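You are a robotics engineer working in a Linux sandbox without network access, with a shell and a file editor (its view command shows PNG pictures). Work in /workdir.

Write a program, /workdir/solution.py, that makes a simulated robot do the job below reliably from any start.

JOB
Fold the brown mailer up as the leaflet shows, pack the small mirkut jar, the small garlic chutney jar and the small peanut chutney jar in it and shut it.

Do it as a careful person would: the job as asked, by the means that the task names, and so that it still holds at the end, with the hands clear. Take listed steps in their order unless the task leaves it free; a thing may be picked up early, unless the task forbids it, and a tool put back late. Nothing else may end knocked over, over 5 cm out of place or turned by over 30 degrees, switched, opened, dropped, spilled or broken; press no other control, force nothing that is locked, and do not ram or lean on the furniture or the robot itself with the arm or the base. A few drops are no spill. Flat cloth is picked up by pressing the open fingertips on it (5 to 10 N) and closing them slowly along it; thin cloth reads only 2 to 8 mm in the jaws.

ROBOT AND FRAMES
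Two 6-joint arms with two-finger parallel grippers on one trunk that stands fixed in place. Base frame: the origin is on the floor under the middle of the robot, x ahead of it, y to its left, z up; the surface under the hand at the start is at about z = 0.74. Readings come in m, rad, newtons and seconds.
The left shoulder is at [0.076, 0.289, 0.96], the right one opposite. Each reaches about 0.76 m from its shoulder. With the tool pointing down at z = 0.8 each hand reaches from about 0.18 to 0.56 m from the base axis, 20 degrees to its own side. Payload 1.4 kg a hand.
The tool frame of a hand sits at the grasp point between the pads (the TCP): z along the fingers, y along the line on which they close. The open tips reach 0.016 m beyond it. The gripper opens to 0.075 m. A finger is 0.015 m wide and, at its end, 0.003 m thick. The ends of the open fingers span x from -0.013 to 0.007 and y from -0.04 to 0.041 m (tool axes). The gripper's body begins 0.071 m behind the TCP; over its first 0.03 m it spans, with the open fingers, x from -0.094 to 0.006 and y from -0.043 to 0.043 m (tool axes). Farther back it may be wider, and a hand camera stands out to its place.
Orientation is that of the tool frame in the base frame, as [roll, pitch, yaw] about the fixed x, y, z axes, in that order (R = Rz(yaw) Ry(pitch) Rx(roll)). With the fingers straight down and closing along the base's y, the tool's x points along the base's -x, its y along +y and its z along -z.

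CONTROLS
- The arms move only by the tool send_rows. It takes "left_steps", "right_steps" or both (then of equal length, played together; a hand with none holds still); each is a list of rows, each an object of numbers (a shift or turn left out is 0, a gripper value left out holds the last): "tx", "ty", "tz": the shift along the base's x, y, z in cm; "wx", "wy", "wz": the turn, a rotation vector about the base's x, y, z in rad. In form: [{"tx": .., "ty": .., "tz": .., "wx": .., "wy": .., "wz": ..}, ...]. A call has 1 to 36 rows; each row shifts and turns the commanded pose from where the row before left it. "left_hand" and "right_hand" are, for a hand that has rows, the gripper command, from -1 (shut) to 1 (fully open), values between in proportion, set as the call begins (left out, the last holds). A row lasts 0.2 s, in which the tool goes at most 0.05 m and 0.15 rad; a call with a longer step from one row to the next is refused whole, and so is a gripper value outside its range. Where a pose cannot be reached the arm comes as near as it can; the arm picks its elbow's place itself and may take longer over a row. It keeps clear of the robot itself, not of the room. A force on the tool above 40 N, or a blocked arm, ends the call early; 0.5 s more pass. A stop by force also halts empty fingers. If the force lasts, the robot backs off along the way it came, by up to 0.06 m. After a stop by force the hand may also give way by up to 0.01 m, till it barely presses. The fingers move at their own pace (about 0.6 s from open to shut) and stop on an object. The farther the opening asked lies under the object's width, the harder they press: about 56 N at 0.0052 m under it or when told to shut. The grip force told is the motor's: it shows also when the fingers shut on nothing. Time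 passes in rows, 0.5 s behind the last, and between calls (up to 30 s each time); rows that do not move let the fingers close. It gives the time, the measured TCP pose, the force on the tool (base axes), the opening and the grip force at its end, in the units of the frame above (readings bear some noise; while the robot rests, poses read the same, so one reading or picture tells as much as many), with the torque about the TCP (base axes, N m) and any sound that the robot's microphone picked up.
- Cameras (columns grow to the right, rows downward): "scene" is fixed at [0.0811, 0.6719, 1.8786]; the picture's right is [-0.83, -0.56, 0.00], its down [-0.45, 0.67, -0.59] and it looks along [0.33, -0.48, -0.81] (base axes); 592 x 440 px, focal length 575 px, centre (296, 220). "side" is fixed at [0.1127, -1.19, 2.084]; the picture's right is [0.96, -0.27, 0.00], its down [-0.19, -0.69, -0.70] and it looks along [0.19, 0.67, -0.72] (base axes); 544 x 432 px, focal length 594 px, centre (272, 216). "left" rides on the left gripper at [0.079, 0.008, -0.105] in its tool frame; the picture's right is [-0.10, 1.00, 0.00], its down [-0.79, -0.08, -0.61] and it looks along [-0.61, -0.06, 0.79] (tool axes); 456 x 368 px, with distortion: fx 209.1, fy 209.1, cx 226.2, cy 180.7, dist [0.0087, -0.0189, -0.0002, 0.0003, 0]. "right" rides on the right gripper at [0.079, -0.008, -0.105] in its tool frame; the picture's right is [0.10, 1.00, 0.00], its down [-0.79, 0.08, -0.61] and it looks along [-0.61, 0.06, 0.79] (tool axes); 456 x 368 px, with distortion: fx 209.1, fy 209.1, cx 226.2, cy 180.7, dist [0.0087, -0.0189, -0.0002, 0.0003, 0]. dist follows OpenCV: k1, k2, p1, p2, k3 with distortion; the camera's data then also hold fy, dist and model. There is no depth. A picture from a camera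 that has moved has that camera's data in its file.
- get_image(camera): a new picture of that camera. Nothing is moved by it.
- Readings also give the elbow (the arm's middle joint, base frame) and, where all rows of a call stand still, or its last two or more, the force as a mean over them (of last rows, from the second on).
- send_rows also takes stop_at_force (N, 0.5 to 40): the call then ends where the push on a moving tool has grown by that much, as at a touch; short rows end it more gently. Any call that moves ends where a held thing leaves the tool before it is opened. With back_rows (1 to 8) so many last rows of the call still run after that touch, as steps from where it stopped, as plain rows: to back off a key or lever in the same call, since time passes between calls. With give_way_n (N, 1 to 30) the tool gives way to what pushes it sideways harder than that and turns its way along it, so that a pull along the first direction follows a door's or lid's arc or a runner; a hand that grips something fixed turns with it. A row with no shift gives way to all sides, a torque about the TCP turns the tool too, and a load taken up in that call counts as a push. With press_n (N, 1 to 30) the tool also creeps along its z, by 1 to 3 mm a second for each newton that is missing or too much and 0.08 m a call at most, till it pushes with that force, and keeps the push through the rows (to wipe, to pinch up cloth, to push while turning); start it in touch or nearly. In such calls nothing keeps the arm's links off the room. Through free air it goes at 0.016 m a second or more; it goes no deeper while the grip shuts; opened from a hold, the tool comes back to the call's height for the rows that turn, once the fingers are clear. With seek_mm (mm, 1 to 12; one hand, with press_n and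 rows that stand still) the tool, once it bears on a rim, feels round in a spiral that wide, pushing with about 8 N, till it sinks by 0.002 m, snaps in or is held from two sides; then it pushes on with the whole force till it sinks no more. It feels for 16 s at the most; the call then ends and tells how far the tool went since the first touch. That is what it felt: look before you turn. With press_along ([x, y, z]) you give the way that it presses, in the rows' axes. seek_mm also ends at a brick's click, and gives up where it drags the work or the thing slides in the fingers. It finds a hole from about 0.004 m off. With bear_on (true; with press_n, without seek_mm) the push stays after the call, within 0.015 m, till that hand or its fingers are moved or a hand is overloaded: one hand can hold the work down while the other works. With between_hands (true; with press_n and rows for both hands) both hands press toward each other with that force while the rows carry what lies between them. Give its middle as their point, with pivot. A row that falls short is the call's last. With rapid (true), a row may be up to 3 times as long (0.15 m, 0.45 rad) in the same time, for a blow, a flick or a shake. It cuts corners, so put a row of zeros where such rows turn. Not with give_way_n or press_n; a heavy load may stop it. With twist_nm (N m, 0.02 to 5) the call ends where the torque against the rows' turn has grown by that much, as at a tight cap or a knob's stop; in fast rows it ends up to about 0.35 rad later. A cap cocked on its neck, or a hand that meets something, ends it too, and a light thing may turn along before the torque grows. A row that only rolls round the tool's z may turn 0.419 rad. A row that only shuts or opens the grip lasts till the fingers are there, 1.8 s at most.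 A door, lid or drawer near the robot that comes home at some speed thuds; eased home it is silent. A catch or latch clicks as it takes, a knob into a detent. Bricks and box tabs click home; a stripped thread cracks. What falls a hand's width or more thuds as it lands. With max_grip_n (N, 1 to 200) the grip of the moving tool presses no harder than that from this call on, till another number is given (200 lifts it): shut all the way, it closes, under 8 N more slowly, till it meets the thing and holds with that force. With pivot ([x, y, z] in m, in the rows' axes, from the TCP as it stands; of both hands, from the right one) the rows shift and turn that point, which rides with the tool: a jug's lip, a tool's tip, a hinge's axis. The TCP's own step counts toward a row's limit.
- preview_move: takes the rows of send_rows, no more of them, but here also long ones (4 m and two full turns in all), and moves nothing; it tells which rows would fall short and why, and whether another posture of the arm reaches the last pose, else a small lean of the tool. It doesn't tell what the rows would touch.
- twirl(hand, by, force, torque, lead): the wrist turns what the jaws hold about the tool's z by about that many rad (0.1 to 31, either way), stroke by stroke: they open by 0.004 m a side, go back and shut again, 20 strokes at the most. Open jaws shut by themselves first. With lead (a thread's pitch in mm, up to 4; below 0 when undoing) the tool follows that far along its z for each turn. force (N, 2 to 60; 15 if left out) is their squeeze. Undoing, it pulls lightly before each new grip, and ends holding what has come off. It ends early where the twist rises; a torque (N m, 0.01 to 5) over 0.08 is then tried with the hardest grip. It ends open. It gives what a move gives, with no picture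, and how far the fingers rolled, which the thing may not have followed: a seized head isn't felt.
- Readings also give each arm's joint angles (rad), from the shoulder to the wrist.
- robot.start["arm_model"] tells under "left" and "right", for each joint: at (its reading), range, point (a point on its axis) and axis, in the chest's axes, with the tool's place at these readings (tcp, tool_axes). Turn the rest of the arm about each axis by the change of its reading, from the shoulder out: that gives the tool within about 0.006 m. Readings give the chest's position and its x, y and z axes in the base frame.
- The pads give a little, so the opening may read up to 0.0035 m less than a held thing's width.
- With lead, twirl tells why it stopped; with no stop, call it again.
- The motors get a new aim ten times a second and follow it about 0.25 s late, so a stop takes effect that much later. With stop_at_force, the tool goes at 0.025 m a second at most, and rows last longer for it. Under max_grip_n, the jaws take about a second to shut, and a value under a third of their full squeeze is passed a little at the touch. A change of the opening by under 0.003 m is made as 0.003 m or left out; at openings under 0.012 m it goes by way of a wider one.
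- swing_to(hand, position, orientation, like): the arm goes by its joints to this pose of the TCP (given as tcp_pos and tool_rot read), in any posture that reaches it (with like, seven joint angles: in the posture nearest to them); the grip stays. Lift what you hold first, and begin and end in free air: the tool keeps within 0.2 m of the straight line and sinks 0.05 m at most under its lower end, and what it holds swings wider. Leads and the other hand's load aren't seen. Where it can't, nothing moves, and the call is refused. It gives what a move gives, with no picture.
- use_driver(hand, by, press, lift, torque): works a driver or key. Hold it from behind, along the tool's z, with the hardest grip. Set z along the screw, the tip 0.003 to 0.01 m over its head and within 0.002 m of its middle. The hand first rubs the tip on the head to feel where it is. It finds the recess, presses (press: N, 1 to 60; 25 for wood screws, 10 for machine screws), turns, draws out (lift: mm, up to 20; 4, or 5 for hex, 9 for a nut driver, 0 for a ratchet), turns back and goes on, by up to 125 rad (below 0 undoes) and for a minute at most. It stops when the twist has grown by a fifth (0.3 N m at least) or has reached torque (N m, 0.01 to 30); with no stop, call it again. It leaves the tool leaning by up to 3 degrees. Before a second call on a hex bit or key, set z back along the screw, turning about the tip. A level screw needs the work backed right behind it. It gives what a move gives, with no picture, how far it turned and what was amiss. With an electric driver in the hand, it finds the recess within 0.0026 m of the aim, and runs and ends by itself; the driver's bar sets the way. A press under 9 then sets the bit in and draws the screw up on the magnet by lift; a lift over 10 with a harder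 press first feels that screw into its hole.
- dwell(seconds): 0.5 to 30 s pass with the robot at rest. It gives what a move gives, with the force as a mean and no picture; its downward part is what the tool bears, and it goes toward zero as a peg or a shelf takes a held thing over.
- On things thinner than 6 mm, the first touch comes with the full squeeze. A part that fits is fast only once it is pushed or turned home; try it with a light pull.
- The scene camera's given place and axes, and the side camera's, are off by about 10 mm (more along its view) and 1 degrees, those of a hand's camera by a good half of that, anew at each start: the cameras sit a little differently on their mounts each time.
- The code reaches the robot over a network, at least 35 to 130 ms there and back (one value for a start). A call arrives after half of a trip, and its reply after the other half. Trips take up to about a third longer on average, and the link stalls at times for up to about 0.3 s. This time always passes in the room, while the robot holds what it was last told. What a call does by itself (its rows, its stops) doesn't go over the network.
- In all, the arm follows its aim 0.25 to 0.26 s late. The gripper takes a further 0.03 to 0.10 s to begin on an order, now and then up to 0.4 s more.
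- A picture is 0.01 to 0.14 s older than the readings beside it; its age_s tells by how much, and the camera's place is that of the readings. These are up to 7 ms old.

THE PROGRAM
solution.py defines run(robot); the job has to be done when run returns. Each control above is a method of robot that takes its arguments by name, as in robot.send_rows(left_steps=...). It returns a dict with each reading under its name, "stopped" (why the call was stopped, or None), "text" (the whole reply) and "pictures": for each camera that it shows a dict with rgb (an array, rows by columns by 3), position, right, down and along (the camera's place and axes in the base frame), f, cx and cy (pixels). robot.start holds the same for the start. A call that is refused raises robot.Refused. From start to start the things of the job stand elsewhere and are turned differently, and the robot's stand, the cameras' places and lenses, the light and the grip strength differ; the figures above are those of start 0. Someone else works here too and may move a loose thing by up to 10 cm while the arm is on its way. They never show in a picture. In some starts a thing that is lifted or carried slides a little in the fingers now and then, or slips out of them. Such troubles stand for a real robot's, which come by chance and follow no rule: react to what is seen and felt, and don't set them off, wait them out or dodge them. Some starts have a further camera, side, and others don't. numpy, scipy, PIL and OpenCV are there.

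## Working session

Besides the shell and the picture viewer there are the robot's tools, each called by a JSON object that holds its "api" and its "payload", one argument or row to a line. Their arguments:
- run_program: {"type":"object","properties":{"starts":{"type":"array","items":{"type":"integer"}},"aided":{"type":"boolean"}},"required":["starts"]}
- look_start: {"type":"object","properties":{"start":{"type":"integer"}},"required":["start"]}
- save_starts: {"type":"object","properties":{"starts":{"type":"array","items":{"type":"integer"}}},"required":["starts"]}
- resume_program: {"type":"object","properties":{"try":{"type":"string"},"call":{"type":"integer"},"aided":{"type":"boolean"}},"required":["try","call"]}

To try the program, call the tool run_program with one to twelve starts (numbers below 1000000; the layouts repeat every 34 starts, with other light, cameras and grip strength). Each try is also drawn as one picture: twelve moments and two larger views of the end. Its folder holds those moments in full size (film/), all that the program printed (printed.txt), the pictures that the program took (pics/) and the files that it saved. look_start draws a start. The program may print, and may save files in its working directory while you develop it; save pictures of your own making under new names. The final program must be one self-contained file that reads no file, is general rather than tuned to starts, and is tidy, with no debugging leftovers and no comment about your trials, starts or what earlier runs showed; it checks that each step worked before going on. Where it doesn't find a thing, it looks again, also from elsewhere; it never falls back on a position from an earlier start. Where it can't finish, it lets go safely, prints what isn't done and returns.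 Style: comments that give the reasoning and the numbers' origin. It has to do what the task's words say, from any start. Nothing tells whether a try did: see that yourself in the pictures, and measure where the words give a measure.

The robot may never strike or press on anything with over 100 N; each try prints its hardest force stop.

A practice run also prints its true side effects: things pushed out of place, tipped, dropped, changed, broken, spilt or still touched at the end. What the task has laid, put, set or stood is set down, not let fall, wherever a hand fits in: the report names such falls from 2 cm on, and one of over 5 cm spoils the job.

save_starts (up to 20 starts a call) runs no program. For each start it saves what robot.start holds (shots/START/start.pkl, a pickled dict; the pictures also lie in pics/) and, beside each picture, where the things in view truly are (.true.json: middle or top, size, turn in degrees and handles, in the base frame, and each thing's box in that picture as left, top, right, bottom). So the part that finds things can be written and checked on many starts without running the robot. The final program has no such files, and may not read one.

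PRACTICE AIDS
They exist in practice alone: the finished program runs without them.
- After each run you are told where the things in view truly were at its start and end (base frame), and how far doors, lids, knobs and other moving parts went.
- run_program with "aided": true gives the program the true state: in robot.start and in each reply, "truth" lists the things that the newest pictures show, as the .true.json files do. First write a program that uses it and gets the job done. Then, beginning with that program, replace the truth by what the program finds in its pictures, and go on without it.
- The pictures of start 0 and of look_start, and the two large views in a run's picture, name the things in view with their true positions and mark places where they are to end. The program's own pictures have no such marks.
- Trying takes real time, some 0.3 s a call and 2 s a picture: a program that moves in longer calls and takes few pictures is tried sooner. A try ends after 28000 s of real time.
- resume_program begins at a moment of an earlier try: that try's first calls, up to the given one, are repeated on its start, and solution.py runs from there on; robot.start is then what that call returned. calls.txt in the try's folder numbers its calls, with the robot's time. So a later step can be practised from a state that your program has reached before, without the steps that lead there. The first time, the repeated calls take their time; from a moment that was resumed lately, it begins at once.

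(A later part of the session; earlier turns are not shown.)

```bash
cd /workdir; ls; wc -l src/*.py tools/*
```

```text
__pycache__
cache
pics
runs
shots
solution.py
src
start0
tools
v
   91 src/a_base.py
   77 src/b_mailer.py
  175 src/c_view.py
  232 src/d_arm.py
   71 src/e_setup.py
   24 tools/calfit.py
   36 tools/calfit2.py
  131 tools/dbg.py
   70 tools/dev.py
   50 tools/fingerfit.py
   45 tools/kin.py
    9 tools/lib.py
    2 tools/mk.sh
   51 tools/model.py
   36 tools/off.py
   54 tools/pnp.py
   23 tools/sheet.py
   29 tools/tmpl.py
 1206 total
```

```bash
cd /workdir; cat src/a_base.py src/b_mailer.py src/d_arm.py
```

```text
"""Fold a flat roll-end mailer, pack three jars in it and shut it.

Lengths are in metres unless a name or comment says mm; angles that describe the
mailer or the lean of a hand are in degrees. Poses are 4 x 4 matrices.
"""
import cv2
import numpy as np
from scipy.optimize import least_squares
from scipy.spatial.transform import Rotation

X, Y, Z = np.eye(3)
TABLE = 0.74      # height of the work surface
ROW = 0.2         # seconds that a row of send_rows lasts
MAX_GAP = 0.075   # the gripper's full opening
TIP = 0.016       # the fingertips reach this far beyond the TCP


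class Unfinished(Exception):
    """A step could not be done; the text says which."""


# ---------------------------------------------------------------- geometry

def unit(v):
    v = np.asarray(v, float)
    return v / np.linalg.norm(v, axis=-1, keepdims=True)


def exp(w):
    """Rotation matrix of a rotation vector."""
    return cv2.Rodrigues(np.asarray(w, float))[0]


def log(R):
    """Rotation vector of a rotation matrix."""
    return Rotation.from_matrix(R[:3, :3]).as_rotvec()


def turn(axis, degrees):
    return exp(np.asarray(axis, float) * np.radians(degrees))


def pose(R=np.eye(3), p=(0, 0, 0)):
    T = np.eye(4)
    T[:3, :3], T[:3, 3] = R, p
    return T


def inverse(T):
    return pose(T[:3, :3].T, -T[:3, :3].T @ T[:3, 3])


def apply(T, points):
    return np.asarray(points, float) @ T[:3, :3].T + T[:3, 3]


def about(point, R):
    """The motion that turns by R about a point."""
    return pose(R, point - R @ point)


def nudged(T, x):
    """T shifted by x[:3] and turned in place by x[3:]."""
    return pose(exp(x[3:6]) @ T[:3, :3], T[:3, 3] + x[:3])


def offset(A, B):
    """The six numbers by which B has to be nudged to become A."""
    return np.r_[A[:3, 3] - B[:3, 3], log(A[:3, :3] @ B[:3, :3].T)]


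def on_table(x, y, yaw):
    return pose(turn(Z, yaw), (x, y, TABLE))


def yaw_of(T):
    return np.degrees(np.arctan2(T[1, 0], T[0, 0]))


def mm(*v):
    return np.array(v, float) / 1000


def ramp(v, low, high):
    return np.clip((v - low) / (high - low), 0, 1)


def jacobian(f, x, r):
    return np.column_stack([(f(x + 1e-5 * e) - r) / 1e-5 for e in np.eye(len(x))])


# ---------------------------------------------------------------- the mailer
# The mailer's frame has its origin under the middle of the bottom panel, x toward the
# lid, y to the left. All figures are the die-cut's dimensions in mm, as it lies flat.

CARD = 0.003  # thickness


class Panel:
    def __init__(self, parent, crease, outward, outline):
        self.parent = parent
        self.crease = mm(*crease, 1.5)       # creases run in the card's middle plane
        self.outward = np.asarray(outward, float)
        self.axis = np.cross(outward, Z)     # a positive angle folds the panel up
        self.outline = np.array([mm(x, y, 1.5) for x, y in outline])


def cut_panels():
    def whole(half):
        return half + [(x, -y) for x, y in half[::-1]]

    panels = {
        'bottom': Panel(None, (0, 0), X, whole([(-56.5, 98.2), (56.5, 98.2)])),
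        'front': Panel('bottom', (-56.5, 0), -X,
                       whole([(-113, 4), (-116, 8), (-123.5, 11.5), (-123.5, 95), (-56.5, 95)])),
        'back': Panel('bottom', (56.5, 0), X, whole([(56.5, 95), (123.5, 95)])),
        'lid': Panel('back', (123.5, 0), X, whole([(123.5, 87.7), (234, 87.7)])),
        'tuck': Panel('lid', (234, 0), X, whole([(234, 83), (276, 83), (285, 80), (292.5, 73.5), (296, 63)])),
    }
    ear = [(60.5, 95), (60.5, 144), (64, 147.5), (106, 147.5), (119.8, 123), (121.7, 95)]
    wing = [(127, 87.7), (131, 104), (140, 119), (155, 133), (174, 145.5), (208, 145.5), (228, 87.7)]
    for side, s in (('left', 1), ('right', -1)):
        for name, parent, crease, outline in (
                ('front ear', 'front', 95, [(-x, y) for x, y in ear]),
                ('back ear', 'back', 95, ear),
                ('outer', 'bottom', 98.2, [(-58, 98.2), (-58, 165.5), (58, 165.5), (58, 98.2)]),
                ('rim', side + ' outer', 165.3, [(-54, 165.3), (-54, 172), (54, 172), (54, 165.3)]),
                ('inner', side + ' rim', 172, [(-54, 172), (-51, 237), (51, 237), (54, 172)]),
                ('wing', 'lid', 87.7, wing)):
            panels[f'{side} {name}'] = Panel(parent, (0, s * crease), s * Y, [(x, s * y) for x, y in outline])
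    return panels


PANELS = cut_panels()


def fold(angles):
    """For each panel, the motion from its flat place to its folded one."""
    frames = {'bottom': np.eye(4)}
    for name, panel in PANELS.items():
        if panel.parent:
            frames[name] = frames[panel.parent] @ about(panel.crease, turn(panel.axis, angles.get(name, 0)))
    return frames


def cut_edges(step=5):
    """Points along the flat blank's outer edge, their outward normals and their panels."""
    polygons = {name: (p.outline[:, :2] * 1000).astype('f') for name, p in PANELS.items()}
    points, normals, owners = [], [], []
    for name, polygon in polygons.items():
        sense = np.sign(cv2.contourArea(polygon, True))
        for a, b in zip(polygon, np.roll(polygon, -1, 0)):
            normal = sense * unit([b[1] - a[1], a[0] - b[0]])
            n = max(1, int(np.linalg.norm(b - a) / step))
            for t in (np.arange(n) + 0.5) / n:
                p = a + t * (b - a)
                # Slits narrower than 6 mm show no clean table colour.
                if all(cv2.pointPolygonTest(other, tuple(map(float, p + normal * d)), False) < 0
                       for other in polygons.values() for d in (1, 6)):
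                    points.append(mm(*p, 1.5))
                    normals.append([*normal, 0])
                    owners.append(name)
    return np.array(points), np.array(normals), np.array(owners)


EDGE_POINTS, EDGE_NORMALS, EDGE_OWNERS = cut_edges()


# ---------------------------------------------------------------- arms

class Arm:
    """One arm's kinematics, with the errors of its readings.

    The readings come from the motors. The true tool pose follows from them by an offset
    in each joint and a small shift of the arm's foot; both are fitted to pictures.
    """
    JOINTS = [0, 1, 3, 4, 5, 6]  # the third of the seven readings is a fixed link
    STIFFNESS = np.array([75, 75, 80, 10, 10.5, 5])  # N m per radian that a joint trails its command

    def __init__(self, side, start):
        model, chest = start['arm_model'][side], np.array(start['chest position'])
        self.side = side
        self.rest = np.array(model['at'])[self.JOINTS]
        self.limits = np.array(model['range'])[self.JOINTS]
        self.pivots = np.array(model['point'])[self.JOINTS] + chest
        self.axes = unit(np.array(model['axis'])[self.JOINTS])
        self.rest_tool = pose(Rotation.from_matrix(np.array(model['tool_axes']).T).as_matrix(),
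                              model['tcp'] + chest)
        self.errors = np.zeros(12)
        self.sightings = []
        self.read(start)
        self.mount = inverse(self.reading) @ given_pose(start['pictures'][side])
        self.resync()

    def read(self, reply):
        def get(name):
            return np.array(reply[f'{self.side}_{name}'])
        self.reading = pose(Rotation.from_euler('xyz', get('tool_rot')).as_matrix(), get('tcp_pos'))
        self.q = get('joint angles')[self.JOINTS]
        self.gap = float(get('finger_gap'))
        self.force = get('ft_force')

    def resync(self):
        """Take the arm's place as its command, as the robot does after a stop."""
        self.command, self.command_q = self.reading, self.q

    def chain(self, q):
        """Tool pose, and each joint's pivot and axis, at these joint angles."""
        T, pivots, axes = np.eye(4), [], []
        for pivot, axis, angle in zip(self.pivots, self.axes, q - self.rest):
            pivots.append(T[:3, :3] @ pivot + T[:3, 3])
            axes.append(T[:3, :3] @ axis)
            T = T @ about(pivot, exp(axis * angle))
        return T @ self.rest_tool, np.array(pivots), np.array(axes)

    def solve(self, T, q):
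        """Joint angles near q for the tool pose T, and by how much they miss it (m)."""
        for _ in range(40):
            now, pivots, axes = self.chain(q)
            miss = offset(T, now) * [1, 1, 1, 0.2, 0.2, 0.2]  # a radian counts as 0.2 m
            if np.linalg.norm(miss) < 2e-5:
                break
            J = np.vstack([np.cross(axes, now[:3, 3] - pivots).T, 0.2 * axes.T])
            step = J.T @ np.linalg.solve(J @ J.T + 2e-5 * np.eye(6), miss)
            q = np.clip(q + step * min(1, 0.4 / np.abs(step).max()), *self.limits.T)
        return q, np.linalg.norm(miss)

    def foot(self, errors):
        return pose(p=errors[6:9]) @ about(self.pivots[0], exp(errors[9:]))

    def true(self, reading, q, errors=None):
        errors = self.errors if errors is None else errors
        return self.foot(errors) @ self.chain(q + errors[:6])[0] @ inverse(self.chain(q)[0]) @ reading

    @property
    def tool(self):
        """Where the tool truly is."""
        return self.true(self.reading, self.q)

    @property
    def aim(self):
        """Where the tool would be if it did not trail its command."""
        return self.true(self.command, self.command_q)

    def command_for(self, T, q):
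        """The command that truly gives T, its joint angles, and the miss if out of reach."""
        flexed = inverse(self.foot(self.errors)) @ T
        limits = self.limits
        self.limits = limits + self.errors[:6, None] + [0.02, -0.02]
        q, miss = self.solve(flexed, q + self.errors[:6])
        self.limits = limits
        q = q - self.errors[:6]
        return self.chain(q)[0], q, miss

    def posture(self, T):
        """Joint angles for T with the elbow up, from no matter where, and the miss."""
        reach = T[:3, 3] - 0.2 * T[:3, 2] - self.pivots[0]
        tries = []
        for roll in (0, 1.5, -1.5):
            q = np.array([-np.arctan2(reach[1], reach[0]) * -self.axes[0, 2], 0.8, 1.5, 0.5, np.pi / 2, roll])
            tries.append(self.command_for(T, q)[1:])
            if tries[-1][1] < 1e-4:
                break
        return min(tries, key=lambda t: t[1])

    def pushing(self, T, force, at=(0, 0, TIP)):
        """The pose to aim for so that the tool, held up at T, pushes with this force at its point `at`."""
        q, _ = self.posture(T)
        _, pivots, axes = self.chain(q + self.errors[:6])
        torques = np.cross(axes, apply(T, at) - pivots) @ np.asarray(force, float)
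        ahead = q + torques / self.STIFFNESS
        return self.true(self.chain(ahead)[0], ahead) @ inverse(self.true(self.chain(q)[0], q)) @ T

    def calibrate(self):
        """Fit the errors to the camera poses sighted so far."""
        # Expected sizes: 2 degrees a joint; 20 mm and 1 degree at the foot.
        expected = np.r_[[0.035] * 6, [0.02] * 3, 0.015, 0.015, 0.03]

        def misses(errors):
            return np.concatenate([weight @ offset(seen, self.true(reading, q, errors) @ self.mount)
                                   for reading, q, seen, weight in self.sightings] + [errors / expected])
        self.errors = least_squares(misses, self.errors, loss='soft_l1', f_scale=2, x_scale=1e-2, xtol=1e-4).x


def hand(point, heading=0, lean=0, spin=0, at=(0, 0, TIP), side=0):
    """A tool pose that has the tool point `at` on `point`.

    The fingers point down, swung by `side` to the left of `heading` and by `lean` toward it. With spin 0 the camera
    trails and the fingers close across the heading; spin turns the tool about its own
    axis, anticlockwise as seen from above.
    """
    R = turn(Z, heading) @ turn(Y, -lean) @ turn(X, side) @ turn(Z, spin) @ np.diag([-1.0, 1.0, -1.0])
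    return pose(R, np.asarray(point, float) - R @ np.asarray(at, float))


def blend(A, B, t):
    return nudged(A, t * offset(B, A))


class Rig:
    """The robot, moved and seen in true coordinates."""

    def __init__(self, robot):
        self.robot = robot
        self.arms = {side: Arm(side, robot.start) for side in ('left', 'right')}
        self.left, self.right = self.arms.values()
        self.fixed = {name: given_pose(picture) for name, picture in robot.start['pictures'].items()
                      if name not in self.arms}
        self.reply = robot.start

    def look(self, camera):
        picture = self.robot.get_image(camera=camera)['pictures'][camera]
        if camera in self.fixed:
            return View(picture, self.fixed[camera])
        arm = self.arms[camera]
        return View(picture, arm.tool @ arm.mount)

    def take(self, reply):
        self.reply = reply
        for arm in self.arms.values():
            arm.read(reply)

    def move(self, paths, speed=0.15, hold=0, gaps=None, **options):
        """Lead each arm of `paths` through its poses, in step; False if it was stopped."""
        paths = {arm: [path] if isinstance(path, np.ndarray) else list(path) for arm, path in paths.items()}
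        tracks = {arm: [arm.aim] for arm in paths}
        for k in range(max(map(len, paths.values()))):
            legs = {arm: (tracks[arm][-1], path[k] if k < len(path) else tracks[arm][-1])
                    for arm, path in paths.items()}
            spans = np.array([offset(b, a) for a, b in legs.values()])
            # A row may turn 0.15 rad; slow moves also turn more slowly.
            n = max(np.linalg.norm(spans[:, :3], axis=1).max() / (speed * ROW),
                    np.linalg.norm(spans[:, 3:], axis=1).max() / min(0.135, 0.05 + speed))
            n = max(1, int(np.ceil(n - 0.01)))
            for arm, (a, b) in legs.items():
                tracks[arm] += [blend(a, b, (i + 1) / n) for i in range(n)]
        plans = {arm: [(arm.command, arm.command_q)] for arm in paths}
        for poses in zip(*[track[1:] for track in tracks.values()]):
            _, goals, misses = zip(*[arm.command_for(T, plans[arm][-1][1]) for arm, T in zip(paths, poses)])
            if max(misses) > 0.02:
                raise Unfinished('a place is out of reach')
            # Near the edge of its reach an arm swings more than the path asks: add rows there.
            spans = np.array([offset(arm.chain(q)[0], plans[arm][-1][0]) for arm, q in zip(paths, goals)])
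            n = int(np.ceil(max(np.linalg.norm(spans[:, :3], axis=1).max() / 0.049,
                                np.linalg.norm(spans[:, 3:], axis=1).max() / 0.148, 1)))
            for arm, q in zip(paths, goals):
                begin, end = plans[arm][-1][0], arm.chain(q)[0]
                plans[arm] += [(blend(begin, end, (i + 1) / n), q) for i in range(n)]
        for plan in plans.values():
            plan += plan[-1:] * hold
        return self.play(plans, gaps or {}, options)

    def swing(self, goals, speed=0.25, hold=0, gaps=None):
        """Take each arm to its pose by turning its joints evenly; for free air only."""
        paths = {}
        for arm, T in goals.items():
            q, miss = arm.posture(T)
            if miss > 0.02:
                raise Unfinished('a place is out of reach')
            paths[arm] = (arm.command_q, q)
        n = 0
        while True:  # as many rows as it takes to keep each within the limits of a row
            n += 1
            plans = {arm: [(arm.chain(q)[0], q) for q in np.linspace(*ends, n + 1)] for arm, ends in paths.items()}
            for arm, plan in plans.items():
                plan[0] = (arm.command, arm.command_q)
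            spans = np.array([offset(b[0], a[0]) for plan in plans.values() for a, b in zip(plan, plan[1:])])
            excess = max(np.linalg.norm(spans[:, :3], axis=1).max() / min(0.049, speed * ROW),
                         np.linalg.norm(spans[:, 3:], axis=1).max() / 0.148)
            if excess <= 1:
                break
            n = max(n, int(n * excess) - 1) if n < 3 else n
        for plan in plans.values():
            plan += plan[-1:] * hold
        return self.play(plans, gaps or {}, {})

    def play(self, plans, gaps, options):
        count = len(next(iter(plans.values()))) - 1
        for first in range(0, count, 36):
            last, call = min(first + 36, count), dict(options)
            for arm, plan in plans.items():
                steps = [offset(plan[i + 1][0], plan[i][0]) * [100, 100, 100, 1, 1, 1] for i in range(first, last)]
                call[arm.side + '_steps'] = [dict(zip(('tx', 'ty', 'tz', 'wx', 'wy', 'wz'), np.round(s, 6).tolist()))
                                             for s in steps]
                if arm in gaps:
                    call[arm.side + '_hand'] = float(np.clip(2 * gaps[arm] / MAX_GAP - 1, -1, 1))
            self.take(self.robot.send_rows(**call))
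            for arm, plan in plans.items():
                arm.command, arm.command_q = plan[last]
            if self.reply['stopped'] or any('out of reach' in key for key in self.reply):
                for arm in self.arms.values():
                    arm.resync()
                return False
        return True

    def grip(self, gaps, hold=3, **options):
        """Set the openings of these arms and wait for the fingers."""
        return self.move({arm: [] for arm in gaps}, hold=hold, gaps=gaps, **options)
```

```bash
cd /workdir; cat src/c_view.py src/e_setup.py
```

```text
# ---------------------------------------------------------------- pictures

def sample(image, uv):
    """Bilinear samples of an image; NaN outside it."""
    grid = uv.reshape(-1, uv.shape[-2], 2).astype('f')
    values = cv2.remap(image, grid[..., 0], grid[..., 1], cv2.INTER_LINEAR,
                       borderMode=cv2.BORDER_CONSTANT, borderValue=(np.nan,) * 3)
    return values.reshape(uv.shape[:-1] + image.shape[2:])


def given_pose(picture):
    axes = np.column_stack([picture['right'], picture['down'], picture['along']])
    return pose(Rotation.from_matrix(axes).as_matrix(), picture['position'])


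def peak(response, positions, width):
    """Strength and sub-sample position of each row's highest peak."""
    top = response.max(1)
    near = np.abs(np.arange(response.shape[1]) - response.argmax(1)[:, None]) < width
    weight = np.maximum(response - 0.5 * top[:, None], 0) * near
    return top, (weight * positions).sum(1) / (weight.sum(1) + 1e-9)


class View:
    """A picture with the best known pose of its camera."""

    def __init__(self, picture, T):
        self.picture, self.T = picture, T
        self.rgb = cv2.GaussianBlur(picture['rgb'].astype('f'), (0, 0), 0.7)
        red, green, _ = cv2.split(self.rgb)
        # Red less green over brightness hardly depends on the light: about +0.1 on the
        # card, -0.1 on the table and 0 on the robot, the tray and the walls.
        self.warmth = (red - green) / (self.rgb.sum(-1) + 15)

    def project(self, points, T=None):
        cam = self.picture
        v = apply(inverse(self.T if T is None else T), points)
        depth = np.maximum(v[..., 2], 1e-4)
        a, b = v[..., 0] / depth, v[..., 1] / depth
        if 'dist' in cam:
            k1, k2, p1, p2, k3 = cam['dist']
            r = np.minimum(a * a + b * b, 2.5)  # the lens model holds inside the picture only
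            g = 1 + r * (k1 + r * (k2 + r * k3))
            a, b = a * g + 2 * p1 * a * b + p2 * (r + 2 * a * a), b * g + p1 * (r + 2 * b * b) + 2 * p2 * a * b
        uv = np.stack([cam['cx'] + cam['f'] * a, cam['cy'] + cam.get('fy', cam['f']) * b], -1)
        return np.clip(uv, -5000, 5000)

    def rays(self, uv):
        cam = self.picture
        K = np.array([[cam['f'], 0, cam['cx']], [0, cam.get('fy', cam['f']), cam['cy']], [0, 0, 1]], float)
        flat = cv2.undistortPoints(np.array(uv, float).reshape(-1, 1, 2), K,
                                   np.array(cam.get('dist', [0] * 5), float))[:, 0]
        return unit(np.c_[flat, np.ones(len(flat))]) @ self.T[:3, :3].T

    def on_level(self, uv, z):
        """Where the rays through these pixels meet the level z."""
        rays = self.rays(uv)
        return self.T[:3, 3] + rays * ((z - self.T[2, 3]) / rays[:, 2])[:, None]

    def across(self, points, tangents, outward, T=None):
        """Pixels of edge points, and unit pixel normals that point to the outward side."""
        uv = self.project(points, T)
        t = self.project(points + 1e-4 * tangents, T) - uv
        n = np.c_[t[:, 1], -t[:, 0]] / (np.linalg.norm(t, axis=1)[:, None] + 1e-12)
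        return uv, n * np.sign(((self.project(points + 1e-4 * outward, T) - uv) * n).sum(1))[:, None]


def search_blank(view, yaws=range(-180, 180, 4)):
    """Pose of the flat blank in one picture and the share of it that matched.

    The picture is drawn as a map of the table, and the die-cut is slid over that map:
    it should cover card, with table all round it.
    """
    cell, half = 0.005, 66  # 0.33 m either way holds the blank and its margin
    xs, ys = np.arange(-0.1, 1.1, cell), np.arange(-0.6, 0.85, cell)
    ground = np.stack(np.broadcast_arrays(xs[None], ys[:, None], TABLE), -1)
    warmth = np.nan_to_num(sample(view.warmth, view.project(ground)))
    card = (ramp(warmth, 0.03, 0.06) * ramp(warmth, 0.20, 0.16)).astype('f')  # redder is wood
    table = ramp(warmth, -0.015, -0.045).astype('f')
    best = (-np.inf, None)
    for yaw in yaws:
        inside = np.zeros((2 * half + 1,) * 2, 'f')
        for panel in PANELS.values():
            corners = (panel.outline @ turn(Z, yaw).T)[:, :2] / cell + half
            cv2.fillPoly(inside, [np.round(corners * 16).astype('i')], 1, shift=4)
        margin = cv2.dilate(inside, np.ones((9, 9))) - inside
        score = (cv2.filter2D(card, -1, inside - 1.5 * margin, borderType=cv2.BORDER_CONSTANT)
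                 + cv2.filter2D(table, -1, margin - 1.5 * inside, borderType=cv2.BORDER_CONSTANT))
        score /= inside.sum() + margin.sum()
        j, i = np.unravel_index(score.argmax(), score.shape)
        if score[j, i] > best[0]:
            best = (score[j, i], on_table(xs[i], ys[j], yaw))
    return best[1], best[0]


def sight_blank(view, box, T, reaches=(12, 8, 5, 3, 3)):
    """Camera pose from the flat blank's outline, beginning at T.

    Returns the pose and the square root of its information matrix, or None if too
    little of the outline fits. reaches: how many pixels each round searches.
    """
    points, normals = apply(box, EDGE_POINTS), EDGE_NORMALS @ box[:3, :3].T
    # A near edge ends at the card's underside, a far edge at its upper side.
    points[:, 2] -= CARD / 2 * np.sign(((T[:3, 3] - points) * normals).sum(1))
    first, slack = T, np.diag(1 / np.r_[[0.02] * 3, [0.06] * 3] ** 2)
    for reach in reaches:
        uv, n = view.across(points, np.cross(Z, normals), normals, T)
        s = np.arange(-reach - 3, reach + 3.1, 0.5)
        v = sample(view.warmth, uv[:, None] + s[:, None] * n[:, None])
        step = np.where((v[:, :-12] > 0.04) & (v[:, 12:] < -0.02), v[:, 4:-8] - v[:, 8:-4], 0)
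        strength, shift = peak(np.nan_to_num(step), s[6:-6], 5)
        ok = strength > 0.025
        if ok.sum() < 70:
            return None
        found = uv + shift[:, None] * n
        for _ in range(4):
            def misses(x):
                return ((view.project(points[ok], nudged(T, x)) - found[ok]) * n[ok]).sum(1)
            r = misses(np.zeros(6))
            J, w = jacobian(misses, np.zeros(6), r), 1 / (1 + (5 * r / reach) ** 2)
            information = J.T @ (J * w[:, None]) + slack
            T = nudged(T, -np.linalg.solve(information, J.T @ (w * r) + slack @ offset(T, first)))
    if np.mean(np.abs(r) < 1) < 0.75:
        return None
    # Edges are good to about 0.6 px; the joints' play adds some 0.3 mm and 2 mrad.
    spread = 0.36 * np.linalg.inv(information) + np.diag(np.r_[[3e-4] * 3, [2e-3] * 3] ** 2)
    return T, np.linalg.cholesky(np.linalg.inv(spread)).T


def finger_outline():
    """Points, tangents and outward directions of the open fingers' outline (tool frame),
    as the hand's camera sees it: up the pad's slanted edge, over the tip, down the back."""
    corners = np.array([mm(-38.1, 0, -30), mm(-5.9, 0, 16), mm(7.3, 0, 16),
                        mm(7.3, 2.7, 16), mm(7.3, 7.4, -11), mm(7.3, 16.9, -34)]) + MAX_GAP / 2 * Y
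    rows = []
    for s in (1, -1):
        c = corners * [1, s, 1]
        for a, b, n, out in zip(c, c[1:], (12, 3, 2, 8, 12), (-s * Y, -s * Y, Z, s * Y, s * Y)):
            rows += [(a + t * (b - a), unit(b - a), out) for t in np.linspace(0, 1, n + 2)[1:-1]]
    return [np.array(column) for column in zip(*rows)]


def sight_fingers(pictures, mount):
    """The camera's pose on the tool, from the dark open fingers in its own pictures.

    The mean of several pictures blurs all but the fingers. mount is the given pose,
    which is good to about 5 mm and half a degree.
    """
    view = View(pictures[0], mount)
    points, tangents, outward = finger_outline()
    mean = np.mean([p['rgb'] for p in pictures], 0).astype('f')
    light = np.log(cv2.GaussianBlur(mean, (0, 0), 0.6).max(-1) + 10)
    soft = cv2.GaussianBlur(light, (0, 0), 1.0)
    shifts = np.stack(np.meshgrid(*[np.arange(-27, 28, 1.5)] * 2), -1).reshape(-1, 1, 2)
    best = (-np.inf, None)
    for closer in np.arange(-0.015, 0.016, 0.003):
        uv, n = view.across(points, tangents, outward, mount @ pose(p=closer * Z))
        contrast = sample(soft, shifts + uv + 2.5 * n) - sample(soft, shifts + uv - 2.5 * n)
        score = np.nansum(np.clip(contrast, -0.3, 0.4), 1)
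        if score.max() > best[0]:
            sideways = -shifts[score.argmax(), 0] * (0.125 - closer) / view.picture['f']  # fingers at 0.125 m
            best = (score.max(), np.r_[mount[:3, :3] @ np.r_[sideways, closer], 0, 0, 0])
    x = best[1]
    for reach in (5, 3, 2):
        uv, n = view.across(points, tangents, outward, nudged(mount, x))
        s = np.arange(-reach - 1, reach + 1.1, 0.25)
        v = np.exp(sample(light, uv[:, None] + s[:, None] * n[:, None]))
        strength, shift = peak(np.nan_to_num((v[:, 8:] - v[:, :-8]) / v.mean(1)[:, None]), s[4:-4], 6)
        found, ok = uv + shift[:, None] * n, strength > 0.15
        x = least_squares(lambda x: np.r_[((view.project(points, nudged(mount, x)) - found) * n).sum(1) * ok / 0.4,
                                          x / np.r_[[0.005] * 3, [0.008] * 3]],
                          x, loss='soft_l1', x_scale=1e-3).x
    return nudged(mount, x)


# ---------------------------------------------------------------- finding the blank

def sign(arm):
    return 1 if arm.side == 'left' else -1


def parked(arm):
    """A high pose beside the work, clear of the other arm and of the cameras' view."""
    return hand((0.30, sign(arm) * 0.42, 0.97), heading=sign(arm) * 10)


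def find_blank(rig):
    """The flat blank's pose by the fixed cameras, or None."""
    found = [search_blank(rig.look(camera)) for camera in rig.fixed]
    box, share = max(found, key=lambda f: f[1])
    return box if share > 0.35 else None


def viewpoints(arm, box):
    """Poses from which the hand's camera sees most of the blank, with every joint in
    a different place each time, so that their errors can be told apart."""
    s, shoulder = sign(arm), arm.pivots[0]
    middle = apply(box, mm(30, 0, 0))
    bearing = np.degrees(np.arctan2(*(middle - shoulder)[1::-1]))
    far = np.clip(np.linalg.norm((middle - shoulder)[:2]), 0.30, 0.47)
    for swing, radius, height, heading, lean, spin in (
            (0, far - 0.06, 0.17, 0, 0, 0), (22, far + 0.0, 0.10, -70, 15, 0), (12, far + 0.03, 0.07, -30, 35, 70),
            (-3, far + 0.05, 0.10, 0, 25, -60), (-14, far - 0.03, 0.12, 30, 15, 20), (5, far - 0.12, 0.09, -10, 10, 0)):
        angle = np.radians(bearing + s * swing)
        point = np.r_[shoulder[:2] + radius * np.array([np.cos(angle), np.sin(angle)]), TABLE + height]
        yield hand(point, bearing + s * heading, lean, s * spin)


def calibrate_arm(rig, arm, box):
    """Sight the blank from several postures; the number of sightings that worked."""
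    pictures = []
    for T in viewpoints(arm, box):
        if arm.command_for(T, arm.command_q)[2] > 0.03:
            continue
        rig.move({arm: T}, speed=0.22, hold=2, gaps={arm: MAX_GAP})
        view = rig.look(arm.side)
        pictures.append(view.picture)
        begin = view.T
        if len(arm.sightings) < 2:  # still up to some 40 px off: match the whole shape first
            seen, _ = search_blank(view, yaw_of(box) + np.arange(-10, 11, 2))
            begin = box @ inverse(seen) @ view.T
        sighting = sight_blank(view, box, begin)
        if sighting:
            arm.sightings.append((arm.reading, arm.q, *sighting))
            arm.calibrate()
    arm.mount = sight_fingers(pictures, arm.mount)
    arm.calibrate()
    return len(arm.sightings)


def calibrate(rig):
    """Bring both arms and the fixed cameras into one frame, that of the flat blank."""
    rig.move({arm: parked(arm) for arm in rig.arms.values()}, speed=0.22, hold=1)
    box = find_blank(rig)
    for camera in rig.fixed:
        view = rig.look(camera)
        seen, _ = search_blank(view, yaw_of(box) + np.arange(-6, 7, 1.5))
        sighting = sight_blank(view, box, box @ inverse(seen) @ view.T)
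        if sighting:
            rig.fixed[camera] = sighting[0]
    for arm in rig.arms.values():
        calibrate_arm(rig, arm, box)
        rig.move({arm: parked(arm)}, speed=0.22)
    return box
```

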